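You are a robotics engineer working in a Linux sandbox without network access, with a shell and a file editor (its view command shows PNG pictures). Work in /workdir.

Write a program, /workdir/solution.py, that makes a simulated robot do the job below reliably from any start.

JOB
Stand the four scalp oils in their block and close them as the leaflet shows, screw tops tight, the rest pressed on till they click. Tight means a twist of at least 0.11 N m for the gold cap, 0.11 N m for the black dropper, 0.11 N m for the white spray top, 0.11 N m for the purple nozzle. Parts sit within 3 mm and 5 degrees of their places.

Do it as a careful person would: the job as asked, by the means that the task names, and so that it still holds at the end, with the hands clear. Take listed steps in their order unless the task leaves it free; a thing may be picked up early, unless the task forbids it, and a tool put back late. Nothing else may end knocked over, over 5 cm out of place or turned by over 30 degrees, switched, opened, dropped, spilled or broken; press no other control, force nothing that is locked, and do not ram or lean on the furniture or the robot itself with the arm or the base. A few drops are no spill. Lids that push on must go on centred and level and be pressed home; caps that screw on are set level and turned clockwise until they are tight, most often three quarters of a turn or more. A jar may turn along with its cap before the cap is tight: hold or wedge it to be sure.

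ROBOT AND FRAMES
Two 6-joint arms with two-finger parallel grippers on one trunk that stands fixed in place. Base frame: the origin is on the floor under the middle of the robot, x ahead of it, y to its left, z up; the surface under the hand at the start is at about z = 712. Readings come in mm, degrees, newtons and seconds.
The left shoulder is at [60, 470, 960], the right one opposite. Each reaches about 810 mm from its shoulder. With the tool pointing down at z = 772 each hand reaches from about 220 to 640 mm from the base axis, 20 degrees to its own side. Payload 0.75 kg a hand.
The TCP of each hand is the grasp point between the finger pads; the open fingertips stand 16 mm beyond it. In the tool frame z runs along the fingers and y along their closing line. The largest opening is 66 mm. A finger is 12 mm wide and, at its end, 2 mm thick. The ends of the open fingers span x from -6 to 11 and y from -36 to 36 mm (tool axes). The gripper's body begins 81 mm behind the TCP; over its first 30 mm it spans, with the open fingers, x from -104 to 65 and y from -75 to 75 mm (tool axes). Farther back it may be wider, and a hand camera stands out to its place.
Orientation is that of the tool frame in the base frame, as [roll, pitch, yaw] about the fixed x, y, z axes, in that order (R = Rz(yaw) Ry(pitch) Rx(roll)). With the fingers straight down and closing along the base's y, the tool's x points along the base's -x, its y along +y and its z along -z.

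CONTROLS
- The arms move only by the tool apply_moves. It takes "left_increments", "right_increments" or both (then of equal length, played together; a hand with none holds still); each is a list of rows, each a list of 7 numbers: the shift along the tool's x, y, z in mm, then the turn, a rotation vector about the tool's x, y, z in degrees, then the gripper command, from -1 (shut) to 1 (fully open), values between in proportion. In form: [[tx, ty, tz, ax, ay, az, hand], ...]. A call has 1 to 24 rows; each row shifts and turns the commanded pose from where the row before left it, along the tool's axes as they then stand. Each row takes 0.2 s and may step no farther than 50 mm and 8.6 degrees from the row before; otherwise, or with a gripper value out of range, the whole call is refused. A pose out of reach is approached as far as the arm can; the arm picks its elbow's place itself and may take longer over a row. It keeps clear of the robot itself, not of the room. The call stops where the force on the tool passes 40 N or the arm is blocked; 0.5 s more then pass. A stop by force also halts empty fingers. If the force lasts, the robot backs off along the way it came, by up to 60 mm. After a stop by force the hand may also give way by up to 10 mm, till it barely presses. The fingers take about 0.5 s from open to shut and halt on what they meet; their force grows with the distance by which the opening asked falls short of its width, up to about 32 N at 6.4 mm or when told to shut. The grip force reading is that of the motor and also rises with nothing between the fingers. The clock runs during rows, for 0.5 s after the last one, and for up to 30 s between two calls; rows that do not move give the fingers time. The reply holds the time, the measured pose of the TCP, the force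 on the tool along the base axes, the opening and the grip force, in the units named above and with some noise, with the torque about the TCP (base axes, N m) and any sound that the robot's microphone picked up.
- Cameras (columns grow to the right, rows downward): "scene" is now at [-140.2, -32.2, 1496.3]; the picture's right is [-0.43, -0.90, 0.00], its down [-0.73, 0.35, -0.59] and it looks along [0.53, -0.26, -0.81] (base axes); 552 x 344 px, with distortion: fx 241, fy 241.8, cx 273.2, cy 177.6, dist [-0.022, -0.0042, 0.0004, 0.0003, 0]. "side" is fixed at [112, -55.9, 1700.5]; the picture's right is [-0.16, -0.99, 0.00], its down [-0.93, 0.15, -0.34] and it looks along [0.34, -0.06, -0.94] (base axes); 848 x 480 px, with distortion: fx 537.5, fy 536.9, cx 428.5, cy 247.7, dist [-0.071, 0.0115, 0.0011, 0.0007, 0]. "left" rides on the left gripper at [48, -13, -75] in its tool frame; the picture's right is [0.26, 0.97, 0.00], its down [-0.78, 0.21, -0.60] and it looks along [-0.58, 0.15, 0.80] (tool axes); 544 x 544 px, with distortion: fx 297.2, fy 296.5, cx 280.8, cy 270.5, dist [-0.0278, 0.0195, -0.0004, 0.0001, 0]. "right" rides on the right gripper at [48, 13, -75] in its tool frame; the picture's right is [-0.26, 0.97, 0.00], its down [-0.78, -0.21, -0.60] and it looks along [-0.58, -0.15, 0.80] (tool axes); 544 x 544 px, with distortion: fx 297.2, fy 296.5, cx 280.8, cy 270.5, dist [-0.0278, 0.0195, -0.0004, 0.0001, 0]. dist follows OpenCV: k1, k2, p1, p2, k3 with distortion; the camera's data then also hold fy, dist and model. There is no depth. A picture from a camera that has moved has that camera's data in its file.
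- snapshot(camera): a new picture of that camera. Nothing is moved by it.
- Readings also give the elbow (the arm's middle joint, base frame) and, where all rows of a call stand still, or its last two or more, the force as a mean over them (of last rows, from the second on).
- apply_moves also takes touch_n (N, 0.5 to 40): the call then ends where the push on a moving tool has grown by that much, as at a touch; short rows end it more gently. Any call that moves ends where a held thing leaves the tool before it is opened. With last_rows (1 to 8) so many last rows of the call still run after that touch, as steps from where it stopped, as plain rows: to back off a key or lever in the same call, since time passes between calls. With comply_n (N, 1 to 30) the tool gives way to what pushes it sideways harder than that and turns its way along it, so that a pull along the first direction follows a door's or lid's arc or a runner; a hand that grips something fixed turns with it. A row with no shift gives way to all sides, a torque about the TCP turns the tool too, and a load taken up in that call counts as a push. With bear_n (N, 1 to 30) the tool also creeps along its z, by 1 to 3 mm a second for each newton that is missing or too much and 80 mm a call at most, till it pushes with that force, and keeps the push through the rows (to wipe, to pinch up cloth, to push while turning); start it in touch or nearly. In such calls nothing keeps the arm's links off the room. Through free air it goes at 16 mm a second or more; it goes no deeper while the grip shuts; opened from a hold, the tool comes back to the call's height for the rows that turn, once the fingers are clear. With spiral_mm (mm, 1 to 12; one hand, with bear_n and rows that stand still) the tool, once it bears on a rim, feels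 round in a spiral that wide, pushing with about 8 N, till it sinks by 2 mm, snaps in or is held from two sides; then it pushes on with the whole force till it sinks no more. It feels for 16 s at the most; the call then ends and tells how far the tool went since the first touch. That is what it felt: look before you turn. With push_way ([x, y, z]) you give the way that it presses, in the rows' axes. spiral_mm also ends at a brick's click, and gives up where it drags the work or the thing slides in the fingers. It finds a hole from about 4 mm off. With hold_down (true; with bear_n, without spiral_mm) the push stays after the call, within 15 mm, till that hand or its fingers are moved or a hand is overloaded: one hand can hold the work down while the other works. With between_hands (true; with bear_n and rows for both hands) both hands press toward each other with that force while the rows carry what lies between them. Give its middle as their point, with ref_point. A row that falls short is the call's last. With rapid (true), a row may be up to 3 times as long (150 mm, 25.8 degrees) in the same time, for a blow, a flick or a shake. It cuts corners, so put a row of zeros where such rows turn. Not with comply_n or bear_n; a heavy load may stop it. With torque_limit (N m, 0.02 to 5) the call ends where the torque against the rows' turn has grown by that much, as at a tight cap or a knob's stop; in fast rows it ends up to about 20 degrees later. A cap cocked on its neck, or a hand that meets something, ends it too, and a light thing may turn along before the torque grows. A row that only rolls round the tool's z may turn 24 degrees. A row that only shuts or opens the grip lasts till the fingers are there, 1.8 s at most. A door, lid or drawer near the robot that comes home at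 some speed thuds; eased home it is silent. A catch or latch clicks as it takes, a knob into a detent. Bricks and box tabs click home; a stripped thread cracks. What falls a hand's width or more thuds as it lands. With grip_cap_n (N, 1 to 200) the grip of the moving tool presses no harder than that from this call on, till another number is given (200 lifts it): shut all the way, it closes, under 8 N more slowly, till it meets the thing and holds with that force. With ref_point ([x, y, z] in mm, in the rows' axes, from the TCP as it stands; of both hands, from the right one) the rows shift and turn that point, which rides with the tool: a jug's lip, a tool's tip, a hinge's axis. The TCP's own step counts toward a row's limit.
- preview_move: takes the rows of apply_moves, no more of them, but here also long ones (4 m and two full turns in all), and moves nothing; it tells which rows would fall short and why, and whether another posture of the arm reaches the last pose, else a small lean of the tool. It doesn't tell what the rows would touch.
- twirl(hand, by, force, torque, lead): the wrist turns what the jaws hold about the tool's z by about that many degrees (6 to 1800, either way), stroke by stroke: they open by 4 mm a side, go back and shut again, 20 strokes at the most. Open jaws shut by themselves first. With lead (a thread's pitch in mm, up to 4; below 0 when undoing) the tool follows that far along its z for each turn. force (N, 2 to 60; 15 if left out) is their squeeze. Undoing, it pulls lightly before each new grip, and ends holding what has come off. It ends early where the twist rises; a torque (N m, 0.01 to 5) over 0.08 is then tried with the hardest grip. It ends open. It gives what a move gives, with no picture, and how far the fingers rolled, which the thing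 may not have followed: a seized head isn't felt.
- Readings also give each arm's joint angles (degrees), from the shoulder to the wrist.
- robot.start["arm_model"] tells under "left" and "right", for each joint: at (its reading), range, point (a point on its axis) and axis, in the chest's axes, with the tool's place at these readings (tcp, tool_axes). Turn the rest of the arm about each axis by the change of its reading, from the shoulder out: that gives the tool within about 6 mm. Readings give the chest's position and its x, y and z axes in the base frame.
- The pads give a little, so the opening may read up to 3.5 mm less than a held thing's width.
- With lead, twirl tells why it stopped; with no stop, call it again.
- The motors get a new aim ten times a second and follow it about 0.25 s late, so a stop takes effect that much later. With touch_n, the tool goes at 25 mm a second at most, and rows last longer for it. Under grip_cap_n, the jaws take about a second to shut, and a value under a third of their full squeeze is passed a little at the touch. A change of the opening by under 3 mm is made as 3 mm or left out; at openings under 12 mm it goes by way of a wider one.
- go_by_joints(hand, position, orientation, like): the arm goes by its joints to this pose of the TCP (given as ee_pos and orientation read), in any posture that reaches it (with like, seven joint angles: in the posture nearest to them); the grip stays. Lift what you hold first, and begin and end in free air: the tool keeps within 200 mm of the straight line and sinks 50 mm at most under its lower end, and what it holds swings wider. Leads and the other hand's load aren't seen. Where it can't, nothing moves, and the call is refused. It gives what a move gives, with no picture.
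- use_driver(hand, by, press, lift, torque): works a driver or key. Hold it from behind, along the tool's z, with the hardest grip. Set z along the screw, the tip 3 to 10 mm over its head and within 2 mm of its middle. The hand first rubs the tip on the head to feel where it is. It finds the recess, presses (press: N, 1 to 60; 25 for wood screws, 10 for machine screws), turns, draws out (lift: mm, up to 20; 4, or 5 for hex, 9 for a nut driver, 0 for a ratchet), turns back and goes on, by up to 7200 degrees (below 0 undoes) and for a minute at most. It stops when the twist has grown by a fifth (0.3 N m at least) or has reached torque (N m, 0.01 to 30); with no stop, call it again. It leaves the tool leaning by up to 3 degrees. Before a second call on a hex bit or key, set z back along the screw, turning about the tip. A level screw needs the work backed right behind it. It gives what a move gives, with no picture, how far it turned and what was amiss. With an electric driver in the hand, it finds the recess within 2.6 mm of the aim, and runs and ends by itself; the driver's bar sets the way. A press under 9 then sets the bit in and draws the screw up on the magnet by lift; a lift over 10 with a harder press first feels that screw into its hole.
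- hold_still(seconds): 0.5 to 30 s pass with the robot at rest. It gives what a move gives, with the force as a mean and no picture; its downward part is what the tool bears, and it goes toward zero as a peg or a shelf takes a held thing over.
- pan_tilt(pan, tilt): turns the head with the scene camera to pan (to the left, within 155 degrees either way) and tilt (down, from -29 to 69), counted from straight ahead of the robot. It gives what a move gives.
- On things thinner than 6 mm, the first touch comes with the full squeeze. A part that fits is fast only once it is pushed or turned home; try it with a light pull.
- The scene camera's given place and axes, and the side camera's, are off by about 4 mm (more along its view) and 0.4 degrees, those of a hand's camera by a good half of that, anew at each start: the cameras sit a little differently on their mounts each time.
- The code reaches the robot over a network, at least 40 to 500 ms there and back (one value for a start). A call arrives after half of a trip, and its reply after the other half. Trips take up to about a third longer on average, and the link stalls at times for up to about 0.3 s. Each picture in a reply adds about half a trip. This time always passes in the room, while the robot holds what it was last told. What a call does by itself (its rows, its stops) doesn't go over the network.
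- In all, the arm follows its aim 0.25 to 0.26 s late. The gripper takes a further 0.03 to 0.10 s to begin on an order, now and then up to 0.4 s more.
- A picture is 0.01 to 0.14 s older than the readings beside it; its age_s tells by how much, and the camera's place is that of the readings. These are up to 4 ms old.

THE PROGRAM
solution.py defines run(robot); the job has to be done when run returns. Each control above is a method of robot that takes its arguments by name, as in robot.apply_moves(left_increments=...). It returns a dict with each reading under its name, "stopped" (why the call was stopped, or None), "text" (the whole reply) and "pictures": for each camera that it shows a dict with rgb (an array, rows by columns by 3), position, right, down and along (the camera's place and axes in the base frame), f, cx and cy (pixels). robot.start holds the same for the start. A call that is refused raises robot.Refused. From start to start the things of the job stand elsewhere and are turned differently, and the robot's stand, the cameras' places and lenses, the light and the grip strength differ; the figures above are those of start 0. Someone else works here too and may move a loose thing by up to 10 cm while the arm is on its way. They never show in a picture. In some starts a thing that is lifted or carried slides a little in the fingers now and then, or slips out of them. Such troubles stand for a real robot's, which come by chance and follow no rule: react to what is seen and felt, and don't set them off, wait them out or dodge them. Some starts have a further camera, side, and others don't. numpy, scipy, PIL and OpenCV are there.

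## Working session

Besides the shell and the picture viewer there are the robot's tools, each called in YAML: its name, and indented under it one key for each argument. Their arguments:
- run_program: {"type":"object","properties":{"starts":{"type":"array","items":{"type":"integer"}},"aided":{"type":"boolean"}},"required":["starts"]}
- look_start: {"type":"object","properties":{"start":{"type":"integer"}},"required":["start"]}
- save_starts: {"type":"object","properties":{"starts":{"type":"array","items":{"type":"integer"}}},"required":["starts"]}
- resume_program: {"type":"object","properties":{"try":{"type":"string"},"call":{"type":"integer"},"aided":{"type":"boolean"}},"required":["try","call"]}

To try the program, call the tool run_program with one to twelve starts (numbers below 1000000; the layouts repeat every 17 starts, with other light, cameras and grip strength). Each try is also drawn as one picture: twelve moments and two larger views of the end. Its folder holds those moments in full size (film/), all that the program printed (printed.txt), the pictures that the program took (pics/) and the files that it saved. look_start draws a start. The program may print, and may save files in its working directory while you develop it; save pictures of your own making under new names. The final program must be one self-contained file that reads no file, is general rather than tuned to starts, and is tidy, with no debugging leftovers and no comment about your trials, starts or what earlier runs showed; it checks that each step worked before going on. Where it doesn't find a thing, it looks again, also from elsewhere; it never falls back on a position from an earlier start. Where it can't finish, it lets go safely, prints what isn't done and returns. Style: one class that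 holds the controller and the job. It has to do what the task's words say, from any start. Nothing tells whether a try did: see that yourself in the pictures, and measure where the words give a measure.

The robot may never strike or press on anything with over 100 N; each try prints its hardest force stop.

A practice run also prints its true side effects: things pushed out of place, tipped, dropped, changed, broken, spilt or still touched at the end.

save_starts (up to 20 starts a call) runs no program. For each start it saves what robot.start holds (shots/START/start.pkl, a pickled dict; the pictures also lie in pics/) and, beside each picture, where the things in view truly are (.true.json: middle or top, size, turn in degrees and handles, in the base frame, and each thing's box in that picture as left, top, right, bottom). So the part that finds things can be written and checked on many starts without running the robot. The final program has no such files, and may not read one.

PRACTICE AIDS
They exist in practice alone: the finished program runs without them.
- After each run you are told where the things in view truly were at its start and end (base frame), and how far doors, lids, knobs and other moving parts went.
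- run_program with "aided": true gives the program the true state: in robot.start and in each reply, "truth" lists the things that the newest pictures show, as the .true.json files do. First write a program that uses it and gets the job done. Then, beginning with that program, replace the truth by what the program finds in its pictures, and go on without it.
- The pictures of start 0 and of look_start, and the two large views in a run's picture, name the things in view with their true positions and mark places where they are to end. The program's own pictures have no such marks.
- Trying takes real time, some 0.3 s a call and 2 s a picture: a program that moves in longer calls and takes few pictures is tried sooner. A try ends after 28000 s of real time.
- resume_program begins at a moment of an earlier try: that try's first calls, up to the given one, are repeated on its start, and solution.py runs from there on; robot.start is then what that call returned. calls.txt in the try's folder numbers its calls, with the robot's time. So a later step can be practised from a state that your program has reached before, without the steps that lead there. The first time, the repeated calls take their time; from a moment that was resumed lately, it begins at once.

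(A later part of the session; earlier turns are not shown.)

```bash
cd /workdir; cat src/c_block.py; sed -n 1,135p src/d_parts.py
```

```text
# ---------------------------------------------------------------- pictures

def project(picture, points, camera=None):
    local = apply(inverse(picture.camera if camera is None else camera), points)
    return local[..., :2] / np.maximum(local[..., 2:], 1.0) * picture.focus + picture.centre


def sample(image, pixels):
    """The image's values at a row or a table of pixel places; zero outside."""
    places = np.asarray(pixels, np.float32).reshape(len(pixels), -1, 2)
    values = cv2.remap(image, places[..., 0], places[..., 1], cv2.INTER_LINEAR)
    return values.reshape(np.shape(pixels)[:-1] + image.shape[2:])


def fill_hull(mask, pixels, value):
    hull = cv2.convexHull(np.clip(pixels, -5000, 5000).astype(np.float32))
    cv2.fillConvexPoly(mask, np.round(hull * 16).astype(np.int32), value, shift=4)


def edge_normals(picture, camera, points, tangents, outward):
    """The pixels of edge points and the unit normals there, turned to the outward side."""
    pixels = project(picture, points, camera)
    along = unit(project(picture, points + tangents * 0.2, camera) - pixels)
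    normals = vector(-along[:, 1], along[:, 0])
    sides = ((project(picture, points + outward * 0.2, camera) - pixels) * normals).sum(1)
    return pixels, normals * np.sign(sides)[:, None]


def cross_lines(image, pixels, normals, reach):
    """The image along each normal, in half pixels, and the offsets of those samples."""
    offsets = np.arange(-reach, reach + 0.1, 0.5)
    lines = pixels[:, None] + normals[:, None] * offsets[:, None]
    aside = vector(-normals[:, 1], normals[:, 0])[:, None]
    return sum(sample(image, lines + aside * k) for k in (-1.5, 0, 1.5)) / 3, offsets


def strongest(score, offsets):
    """Each line's peak, the nearer one preferred: its offset to a fraction of a pixel and its height."""
    k = np.clip((score * np.exp(-0.5 * (offsets / offsets[-1]) ** 2)).argmax(1), 1, len(offsets) - 2)
    before, peak, after = (score[np.arange(len(k)), k + d] for d in (-1, 0, 1))
    return offsets[k] + 0.5 * np.clip(0.5 * (before - after) / np.minimum(before - 2 * peak + after, -1e-6), -1, 1), peak


def find_edges(picture, camera, model, reach, seen=None):
    """Matches a model's edge points to the picture. Edges marked dark are darker on their outward side."""
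    pixels, normals = edge_normals(picture, camera, model.points, model.tangents, model.outward)
    values, offsets = cross_lines(picture.lab, pixels, normals, reach + 1)
    slope = values[:, 2:] - values[:, :-2]
    offset, height = strongest(np.where(model.dark[:, None], -slope[..., 0], norm(slope * [1, 2, 2])), offsets[1:-1])
    good = (height > 1) & (sample(picture.clear if seen is None else seen, pixels) > 0.99)
    return Record(points=model.points[good], pixels=(pixels + normals * offset[:, None])[good], normals=normals[good])


def misses(picture, camera, edges):
    """How far the matched edge points lie from their edges, in pixels."""
    return ((project(picture, edges.points, camera) - edges.pixels) * edges.normals).sum(1)


def solve(residuals, start, scales, spread=None, softness=0.5, rounds=6, trust=1.0, slack=0.0):
    """Gauss-Newton steps that discount outliers; spread ties the unknowns to zero, with slack less so from afar."""
    x, scales = np.array(start, float), np.asarray(scales, float)
    for _ in range(rounds):
        r, pull = residuals(x), 1 / np.hypot(1e3 * scales if spread is None else spread, slack * x)
        slopes = np.array([(residuals(x + d) - r) * 1e3 for d in np.diag(scales * 1e-3)]).T
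        weights = np.sqrt(trust / (softness ** 2 + r ** 2))
        x += scales * np.linalg.lstsq(np.r_[slopes * weights[:, None], np.diag(pull * scales)],
                                      -np.r_[r * weights, pull * x], rcond=None)[0]
    return x


def edge_model(lines):
    """Edge points from lines given as (start, end, outward direction, dark, number of points)."""
    rows = [(np.add(a, np.subtract(b, a) * (k + 0.5) / count), unit(np.subtract(b, a)), outward, dark)
            for a, b, outward, dark, count in lines for k in range(count)]
    points, tangents, outward, dark = map(np.array, zip(*rows))
    return Record(points=points, tangents=tangents, outward=outward, dark=dark)


def finger_edges(gap):
    """The fingertips' outline as the hand's own camera sees it, in the tool frame."""
    lines = []
    for s in (-1, 1):
        y = s * gap / 2
        lines += [((-1.8, y, 14), (-5.6, y, -4), (1, 0, 0), True, 10),
                  ((8.85, y + s * 2.0, 14), (14.4, y + s * 14.05, -14), (-1, 0, 0), True, 12),
                  ((-0.5, y, 16), (7.5, y, 16), (0, s, -0.2), True, 8)]
    return edge_model(lines)


def finger_corners(gap, side):
    """The corners of one finger, in the tool frame."""
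    levels = ((16, -1.4, 8.4, 1.5), (0, -6, 12, 8), (-14, -11, 16, 14), (-55, -28, 31, 27))
    return np.array([(x, side * (gap / 2 + y), z) for z, back, front, thick in levels
                     for x in (back, front) for y in (0, thick)])


# ---------------------------------------------------------------- the block

BLOCK_SIZE = np.array([72.0, 264.0, 34.0])
POCKETS = {'brown': (96, 28.5), 'blue': (34, 35.5), 'green': (-30, 39.5), 'pink': (-96, 43.5)}


def block_edges():
    """The rim of the block's top and its pockets, from the middle of the top."""
    rectangles = [(0, BLOCK_SIZE[:2] / 2, False)] + [(y, (width / 2, width / 2), True) for y, width in POCKETS.values()]
    lines = []
    for y, half, pocket in rectangles:
        for out in np.array([(1, 0, 0), (0, 1, 0), (-1, 0, 0), (0, -1, 0)]):
            middle = [0, y, -1.3 if pocket else 0] + out * [*half, 0]
            along = np.cross(UP, out) * [half[0] - 2, half[1] - 2, 0]
            lines.append((middle - along, middle + along, -out if pocket else out, pocket,
                          8 if pocket else int(norm(along) / 3)))
    return edge_model(lines)


BLOCK_EDGES = block_edges()


def match_block(picture, near, reach, yaws, scale=2.0):
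    """Searches a view from above for the block's pockets; gives the score and the block's pose."""
    half = int(reach / scale) + 75
    y, x = np.mgrid[-half:half + 1, -half:half + 1] * scale
    level = TABLE + BLOCK_SIZE[2]
    pixels = project(picture, vector(near[0] + x, near[1] + y, level))
    light = cv2.GaussianBlur(np.log(sample(picture.lab[..., 0], pixels) + 5), (0, 0), 1.0)
    slope = vector(cv2.Sobel(light, -1, 1, 0), cv2.Sobel(light, -1, 0, 1))
    slope *= cv2.erode(sample(picture.clear, pixels), np.ones((7, 7)))[..., None] / (norm(slope)[..., None] + 0.25)
    slope = cv2.GaussianBlur(slope.astype(np.float32), (0, 0), 1.0)
    points, outward = BLOCK_EDGES.points[BLOCK_EDGES.dark], BLOCK_EDGES.outward[BLOCK_EDGES.dark]
    best = (-1.0, None)
    for yaw, size in itertools.product(yaws, (0.93, 0.965, 1.0, 1.035, 1.07)):
        spots = np.round(apply(turn('z', yaw), points)[:, :2] * size / scale).astype(int) + 75
        span = 2 * (half - 75) + 1
        score = -sum(slope[v:v + span, u:u + span] @ n for (u, v), n in
                     zip(spots, apply(turn('z', yaw), outward)[:, :2].astype(np.float32))) / len(spots)
        v, u = np.unravel_index(score.argmax(), score.shape)
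        if score[v, u] > best[0]:
            spot = np.add(near[:2], (np.array([u, v]) - half + 75) * scale)
            best = (score[v, u], shift(*spot, level) @ turn('z', yaw) @ np.diag([size, size, 1, 1]))
    return best


def fit_block(picture, guess):
    """The block's edges in the picture, from a rough pose; None where they don't fit."""
    points = BLOCK_EDGES.points
    wanted = project(picture, apply(guess, points))
    start = inverse(shift(guess[:3, 3]) @ turn('z', np.arctan2(guess[1, 0], guess[0, 0]))) @ picture.camera
    scales = [1, 1, 1, DEG, DEG, DEG]
    x = solve(lambda x: (project(picture, points, pose_of(x) @ start) - wanted).ravel(), np.zeros(6), scales)
    for reach in (7, 5, 4, 3, 2):
        edges = find_edges(picture, pose_of(x) @ start, BLOCK_EDGES, reach)
        if len(edges.points) < 90:
            return None
        x = solve(lambda x: misses(picture, pose_of(x) @ start, edges), x, scales,
                  [50, 50, 50, 6 * DEG, 6 * DEG, 6 * DEG], reach / 4, 3)
    return edges if np.median(np.abs(misses(picture, pose_of(x) @ start, edges))) < 0.45 else None


def read_pose(reply, hand):
    pose = shift(reply[hand + '_ee_pos'])
    pose[:3, :3] = Rotation.from_euler('xyz', reply[hand + '_orientation'], degrees=True).as_matrix()
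    return pose


def read_joints(reply, hand):
    """The joint readings, sharpened by the finer reading of the tool's pose."""
    q = np.array(reply[hand + '_joint angles'])[[0, 1, 3, 4, 5, 6]] * JOINT_SIGN[hand] * DEG
    seen, model = read_pose(reply, hand), tool_at(hand, q)
    off = np.r_[(seen - model)[:3, 3], step_of(seen @ inverse(model))[3:]]
    weights = np.array([10, 10, 10, 2000, 2000, 2000])
    return q + np.linalg.lstsq(np.r_[jacobian(q) * weights[:, None], np.eye(6) * 1000],
                               np.r_[off * weights, np.zeros(6)], rcond=None)[0]


def true_camera(picture, error):
    """Where the camera really was, given the arm's errors."""
    hand, q = picture.hand, picture.joints
    tool = tool_at(hand, q, error) @ picture.rest
    return tool @ pose_of(error[12:]) @ CAMERA_MOUNT[hand]


def make_picture(raw, reply, hand, error):
    """A hand camera's picture without distortion, with its pose and the part that the fingers leave clear."""
    matrix = np.array([[raw['f'], 0, raw['cx']], [0, raw['fy'], raw['cy']], [0, 0, 1]])
    maps = cv2.initUndistortRectifyMap(matrix, np.array(raw['dist']), None, matrix, raw['rgb'].shape[1::-1], cv2.CV_32F)
    rgb = cv2.remap(raw['rgb'], *maps, cv2.INTER_CUBIC, borderMode=cv2.BORDER_REPLICATE)
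    told = shift(raw['position'])
    told[:3, :3] = Rotation.from_matrix(np.stack([raw['right'], raw['down'], raw['along']], 1)).as_matrix()
    q = read_joints(reply, hand)
    picture = Record(hand=hand, joints=q, rest=inverse(tool_at(hand, q)) @ told @ inverse(CAMERA_MOUNT[hand]),
                     gap=reply[hand + '_finger_gap'], focus=np.diag(matrix)[:2], centre=matrix[:2, 2], rgb=rgb,
                     lab=cv2.GaussianBlur(cv2.cvtColor(rgb / np.float32(255), cv2.COLOR_RGB2Lab), (0, 0), 0.7))
    picture.camera, picture.tool = true_camera(picture, error), tool_at(hand, q, error) @ picture.rest
    clear = np.zeros(rgb.shape[:2], np.uint8)
    clear[3:-3, 3:-3] = 1
    for side in (-1, 1):
        fill_hull(clear, project(picture, finger_corners(picture.gap, side), pose_of(error[12:]) @ CAMERA_MOUNT[hand]), 0)
    picture.clear = cv2.erode(clear, np.ones((7, 7))).astype(np.float32)
    return picture


# ---------------------------------------------------------------- the parts

PAD_X, PAD_HALF, TIP = 3.5, 4.9, 16.0
PADS = shift(PAD_X, 0, 10)
TIGHT = 0.11  # N m


def piece(*rings, corner=None, longer=0.0, along=0.0, dark=False):
    """A convex solid from rings of (height, half width): round, or square with that corner radius.

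    A square one may be longer along x, by that much at each end, and shifted along x.
    A dark one stands out against the top of its part."""
    angles = np.arange(48) * 7.5 * DEG + 1e-3
    circle = vector(np.cos(angles), np.sin(angles), 0)
    points = np.concatenate([(circle * half if corner is None else np.sign(circle) * (half - corner) + circle * corner)
                             + np.sign(circle) * [longer, 0, 0] + [along, 0, z] for z, half in rings])
    return Record(points=points, middle=(points.min(0) + points.max(0)) / 2, size=np.ptp(points, axis=0),
                  radius=np.ptp(points[:, 1]) / 2 if corner is None else corner, dark=dark)


def hold(width, above, pasts, square=False, headings=(0,), cost=0.0, ends=False, spins=False):
    """A way to grip a part, by its sides or its ends: the fingertips stay `above` its base and reach `past` its axis."""
    return Record(width=width, above=above, pasts=pasts, square=square, headings=headings, cost=cost, ends=ends, spins=spins)


def by_ends(length, past):
    return hold(length, length / 2, (past,), cost=2.0, ends=True)


def seat(on, rest, home, gates, forces=(), aside=0.0, hover=18):
    """Where a part belongs: its height over what takes it when set on and when home.

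    Gates are the heights above its rest at which it may catch on an edge; forces are those to try for a click.
    It is first held over the top gate by hover, which leaves it room to slide down in the fingers."""
    return Record(on=on, rest=rest, home=home, gates=gates, forces=forces, aside=aside, rise=gates[0] + hover,
                  screws=on is not None and not forces)


def make_part(name, colours, pieces, holds=(), lying=None, place=None, **traits):
    """A part with its origin on its axis; lying gives the origin's height and the axis' tilt on the table.

    Contrast is the share of its outline that usually shows; proof is how well it must fit to count as found."""
    points = np.concatenate([p.points for p in pieces])
    shown, stride = [p for p in pieces if p.size[1] > 6.5], max(np.ptp(points, axis=0).max() / 12, 3)
    skin = np.concatenate([p.middle + (p.points[3::6] - p.middle) * np.maximum(1 - stride / p.size, 0) for p in shown
                           if not p.dark])
    usual = dict(rests=('standing', 'lying'), period=1, squeeze=8.0, racks=False, plain=False, clear=False,
                 contrast=0.85, proof=0.65, marks=None, weight=0.0, tries=10)
    return Record(name=name, colours=colours, pieces=pieces, shown=shown, holds=holds, lying=lying, seat=place,
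                  points=points[::6], skin=skin, core=shown[0].middle[None], low=points[:, 2].min(),
                  high=points[:, 2].max(), stride=stride, pose=None, state=None, last=None, done=False,
                  **{**usual, **traits})


def label_edges(half, across, low, high):
    """The rims of the labels on a bottle's four faces; their outward side is the label's."""
    lines = []
    for face in np.array([(1, 0, 0), (0, 1, 0), (-1, 0, 0), (0, -1, 0)]):
        middle, side = face * half, np.cross(UP, face)
        for s, z in ((-1, high), (1, low)):
            lines += [(middle + side * (1 - across) + UP * z, middle + side * (across - 1) + UP * z, UP * s, False, 12),
                      (middle + side * s * across + UP * (low + 1), middle + side * s * across + UP * (high - 1), -side * s,
                       False, 12)]
    edges = edge_model(lines)
    edges.faces = np.trunc(edges.points * [1, 1, 0] / (half - 0.1))
    return edges


def make_bottle(colour, width, height, neck, label):
    shoulder, half, edge = height - 14, width / 2, 3.4
    rounding = [(edge * (1 - np.cos(a)), half - 0.4 - edge * (1 - np.sin(a))) for a in np.array([0, 30, 60, 90]) * DEG]
    body = piece(*rounding, *[(shoulder - 0.2 - z, r) for z, r in rounding], corner=edge)
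    top = piece((shoulder, neck / 2 - 0.15), (height - 0.5, neck / 2 - 0.15), (height, neck / 2 - 0.65))
    holds = [hold(width, shoulder - 24, (9,), square=True), hold(width, 18, (9,), square=True, cost=5.0),
             hold(neck, shoulder + 2.5, (6,), square=True, headings=range(0, 90, 15), cost=2.5, spins=True)]
    return make_part(colour + ' bottle', {colour: 1}, [top, body], holds, (half, 90),
                     seat(None, -26, -26, (26,), aside=POCKETS[colour][0], hover=30), period=90, contrast=0.65,
                     proof=0.45, marks=label_edges(half + 0.12, half - 3.9, *label),
                     weight=1.35e-5 * width ** 2 * shoulder)


def make_parts():
    """The parts in the leaflet's order."""
    return {
        'brown': make_bottle('brown', 27, 80, 18, (32.4, 55.3)),
        'blue': make_bottle('blue', 34, 80, 18, (32.4, 55.3)),
        'green': make_bottle('green', 38, 96, 20, (34.4, 69.4)),
        'pink': make_bottle('pink', 42, 100, 22, (34.8, 72.7)),
        'plug': make_part('roller ball plug', {'white': 1, 'cover': 1},
                          [piece((0, 8.15), (8.6, 8.15), (10, 6.2)), piece((-8, 4.3), (-6, 6), (0, 6)),
                           piece((10.4, 4.5), (12.2, 3.8), (13.6, 2.3), (14.1, 0.8), dark=True)],
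                          [hold(16, 2, (5,))], (8, 90),
                          seat('brown', 81.4, 80, (6.6,), (20, 27, 32, 37, 42)), racks=True, contrast=0.7, tries=5),
        'gold': make_part('gold cap', {'gold': 1, 'brown': 0.5}, [piece((0, 12.8), (30.2, 12.8), (31.8, 11.4))],
                          [hold(25, 9, (9, 5)), hold(25, 20, (5,), cost=2.0), by_ends(32, 3)], (12.4, 90),
                          seat('plug', -9, -13, (18, 9)), plain=True),
        'dropper': make_part('black dropper', {'black': 1},
                             [piece((0, 13.05), (14.4, 13.05), (16.1, 11.8)), piece((-54, 2), (0, 3)),
                              piece((16, 6.3), (36, 6.9), (43, 3))],
                             [hold(26, 2.5, (7, 4.5)), hold(13.4, 22, (6,), cost=2.5)], (13, 88.5),
                             seat('blue', 71, 67, (63, 9)), rests=('lying',), racks=True, contrast=0.6),
        'spray': make_part('white spray top', {'white': 1, 'cover': 1},
                           [piece((0, 14.15), (14.5, 14.15), (16.1, 12.7)), piece((-68, 1.5), (0, 1.5)),
                            piece((16, 9), (21, 9)), piece((21, 6.8), (34.7, 6.8), (36, 5.6))],
                           [hold(27.5, 2.5, (7, 4.5)), hold(13.6, 22, (6,), cost=2.5)], (14, 88.5),
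                           seat('green', 87.5, 83.5, (76.5, 8.5)), rests=('lying',), racks=True, contrast=0.7),
        'cover': make_part('clear spray cover', {'cover': 1}, [piece((0, 11.8), (23.5, 11.8), (25, 11))],
                           [hold(24, 6, (8, 5)), hold(24, 14, (5,), cost=2.0), by_ends(25, 3)], (12, 90),
                           seat('spray', 17.3, 16, (18.7,), (10, 14, 18, 23)), squeeze=4.0, contrast=0.7,
                           plain=True, clear=True),
        'nozzle': make_part('purple nozzle', {'nozzle': 1},
                            [piece((0, 15), (14.5, 15), (15.7, 14.2)), piece((15.7, 9.3), (32.3, 6.6)),
                             piece((32.3, 3.4), (45, 3.4), (48, 1.4))],
                            [hold(30, 2.5, (7, 4.5))], (19.4, 110), seat('pink', 91, 87, (9,))),
        'tip': make_part('red tip cap', {'tip': 1}, [piece((0, 6.65), (19.2, 6.65), (20.8, 5.2))],
                         [hold(13.6, 6, (4.5, 3)), by_ends(21, 1)], (6.8, 90),
                         seat('nozzle', 33.3, 32, (14.7,), (8, 12, 16, 21, 27)), plain=True),
    }


STAND_HOLES = shift([-55, 0, 55], 0, 80)


def make_stand():
    posts = [piece((6, 22), (74, 22), corner=0.3, longer=-18, along=x) for x in (-81, 81)]
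    plates = [piece((74, 22), (80, 22), corner=0.3, longer=63), piece((0, 40), (6, 40), corner=0.3, longer=45)]
    return make_part('dropper stand', {'wood': 1, 'brown': 0.5}, plates + posts, rests=('standing',), period=180,
                     contrast=0.7)


def solids(part, pose):
    return [box(pose @ shift(p.middle), p.size, p.radius) for p in part.pieces]
```

```bash
cd /workdir; cmp solution.py tmp/final_e.py && echo same; grep -n -E "open\(|pickle|truth|import |print\(|sleep" solution.py; python3 -m pyflakes solution.py 2>&1 | head; awk 'length>130' solution.py | wc -l; grep -n "^class " solution.py; grep -n -i -E "start [0-9]|trial|earlier run|debug|TODO" solution.py; grep -l Traceback runs/0[345]*/printed.txt
```

```text
same
10:import itertools
11:from types import SimpleNamespace as Record
13:import cv2
14:import numpy as np
15:from scipy import ndimage
16:from scipy.spatial.transform import Rotation
2043:                print(f'{self.reply["time_s"]:.0f} s: {trouble}')
2052:                print('While clearing the hands:', trouble)
2059:            print('Stopped:', trouble)
2063:        print('Not done: ' + ', '.join(left) if left else 'All four oils stand closed in their block.')
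python3.13: No module named pyflakes
0
991:class Failed(Exception):
995:class GivenUp(Exception):
999:class OilSet:
```

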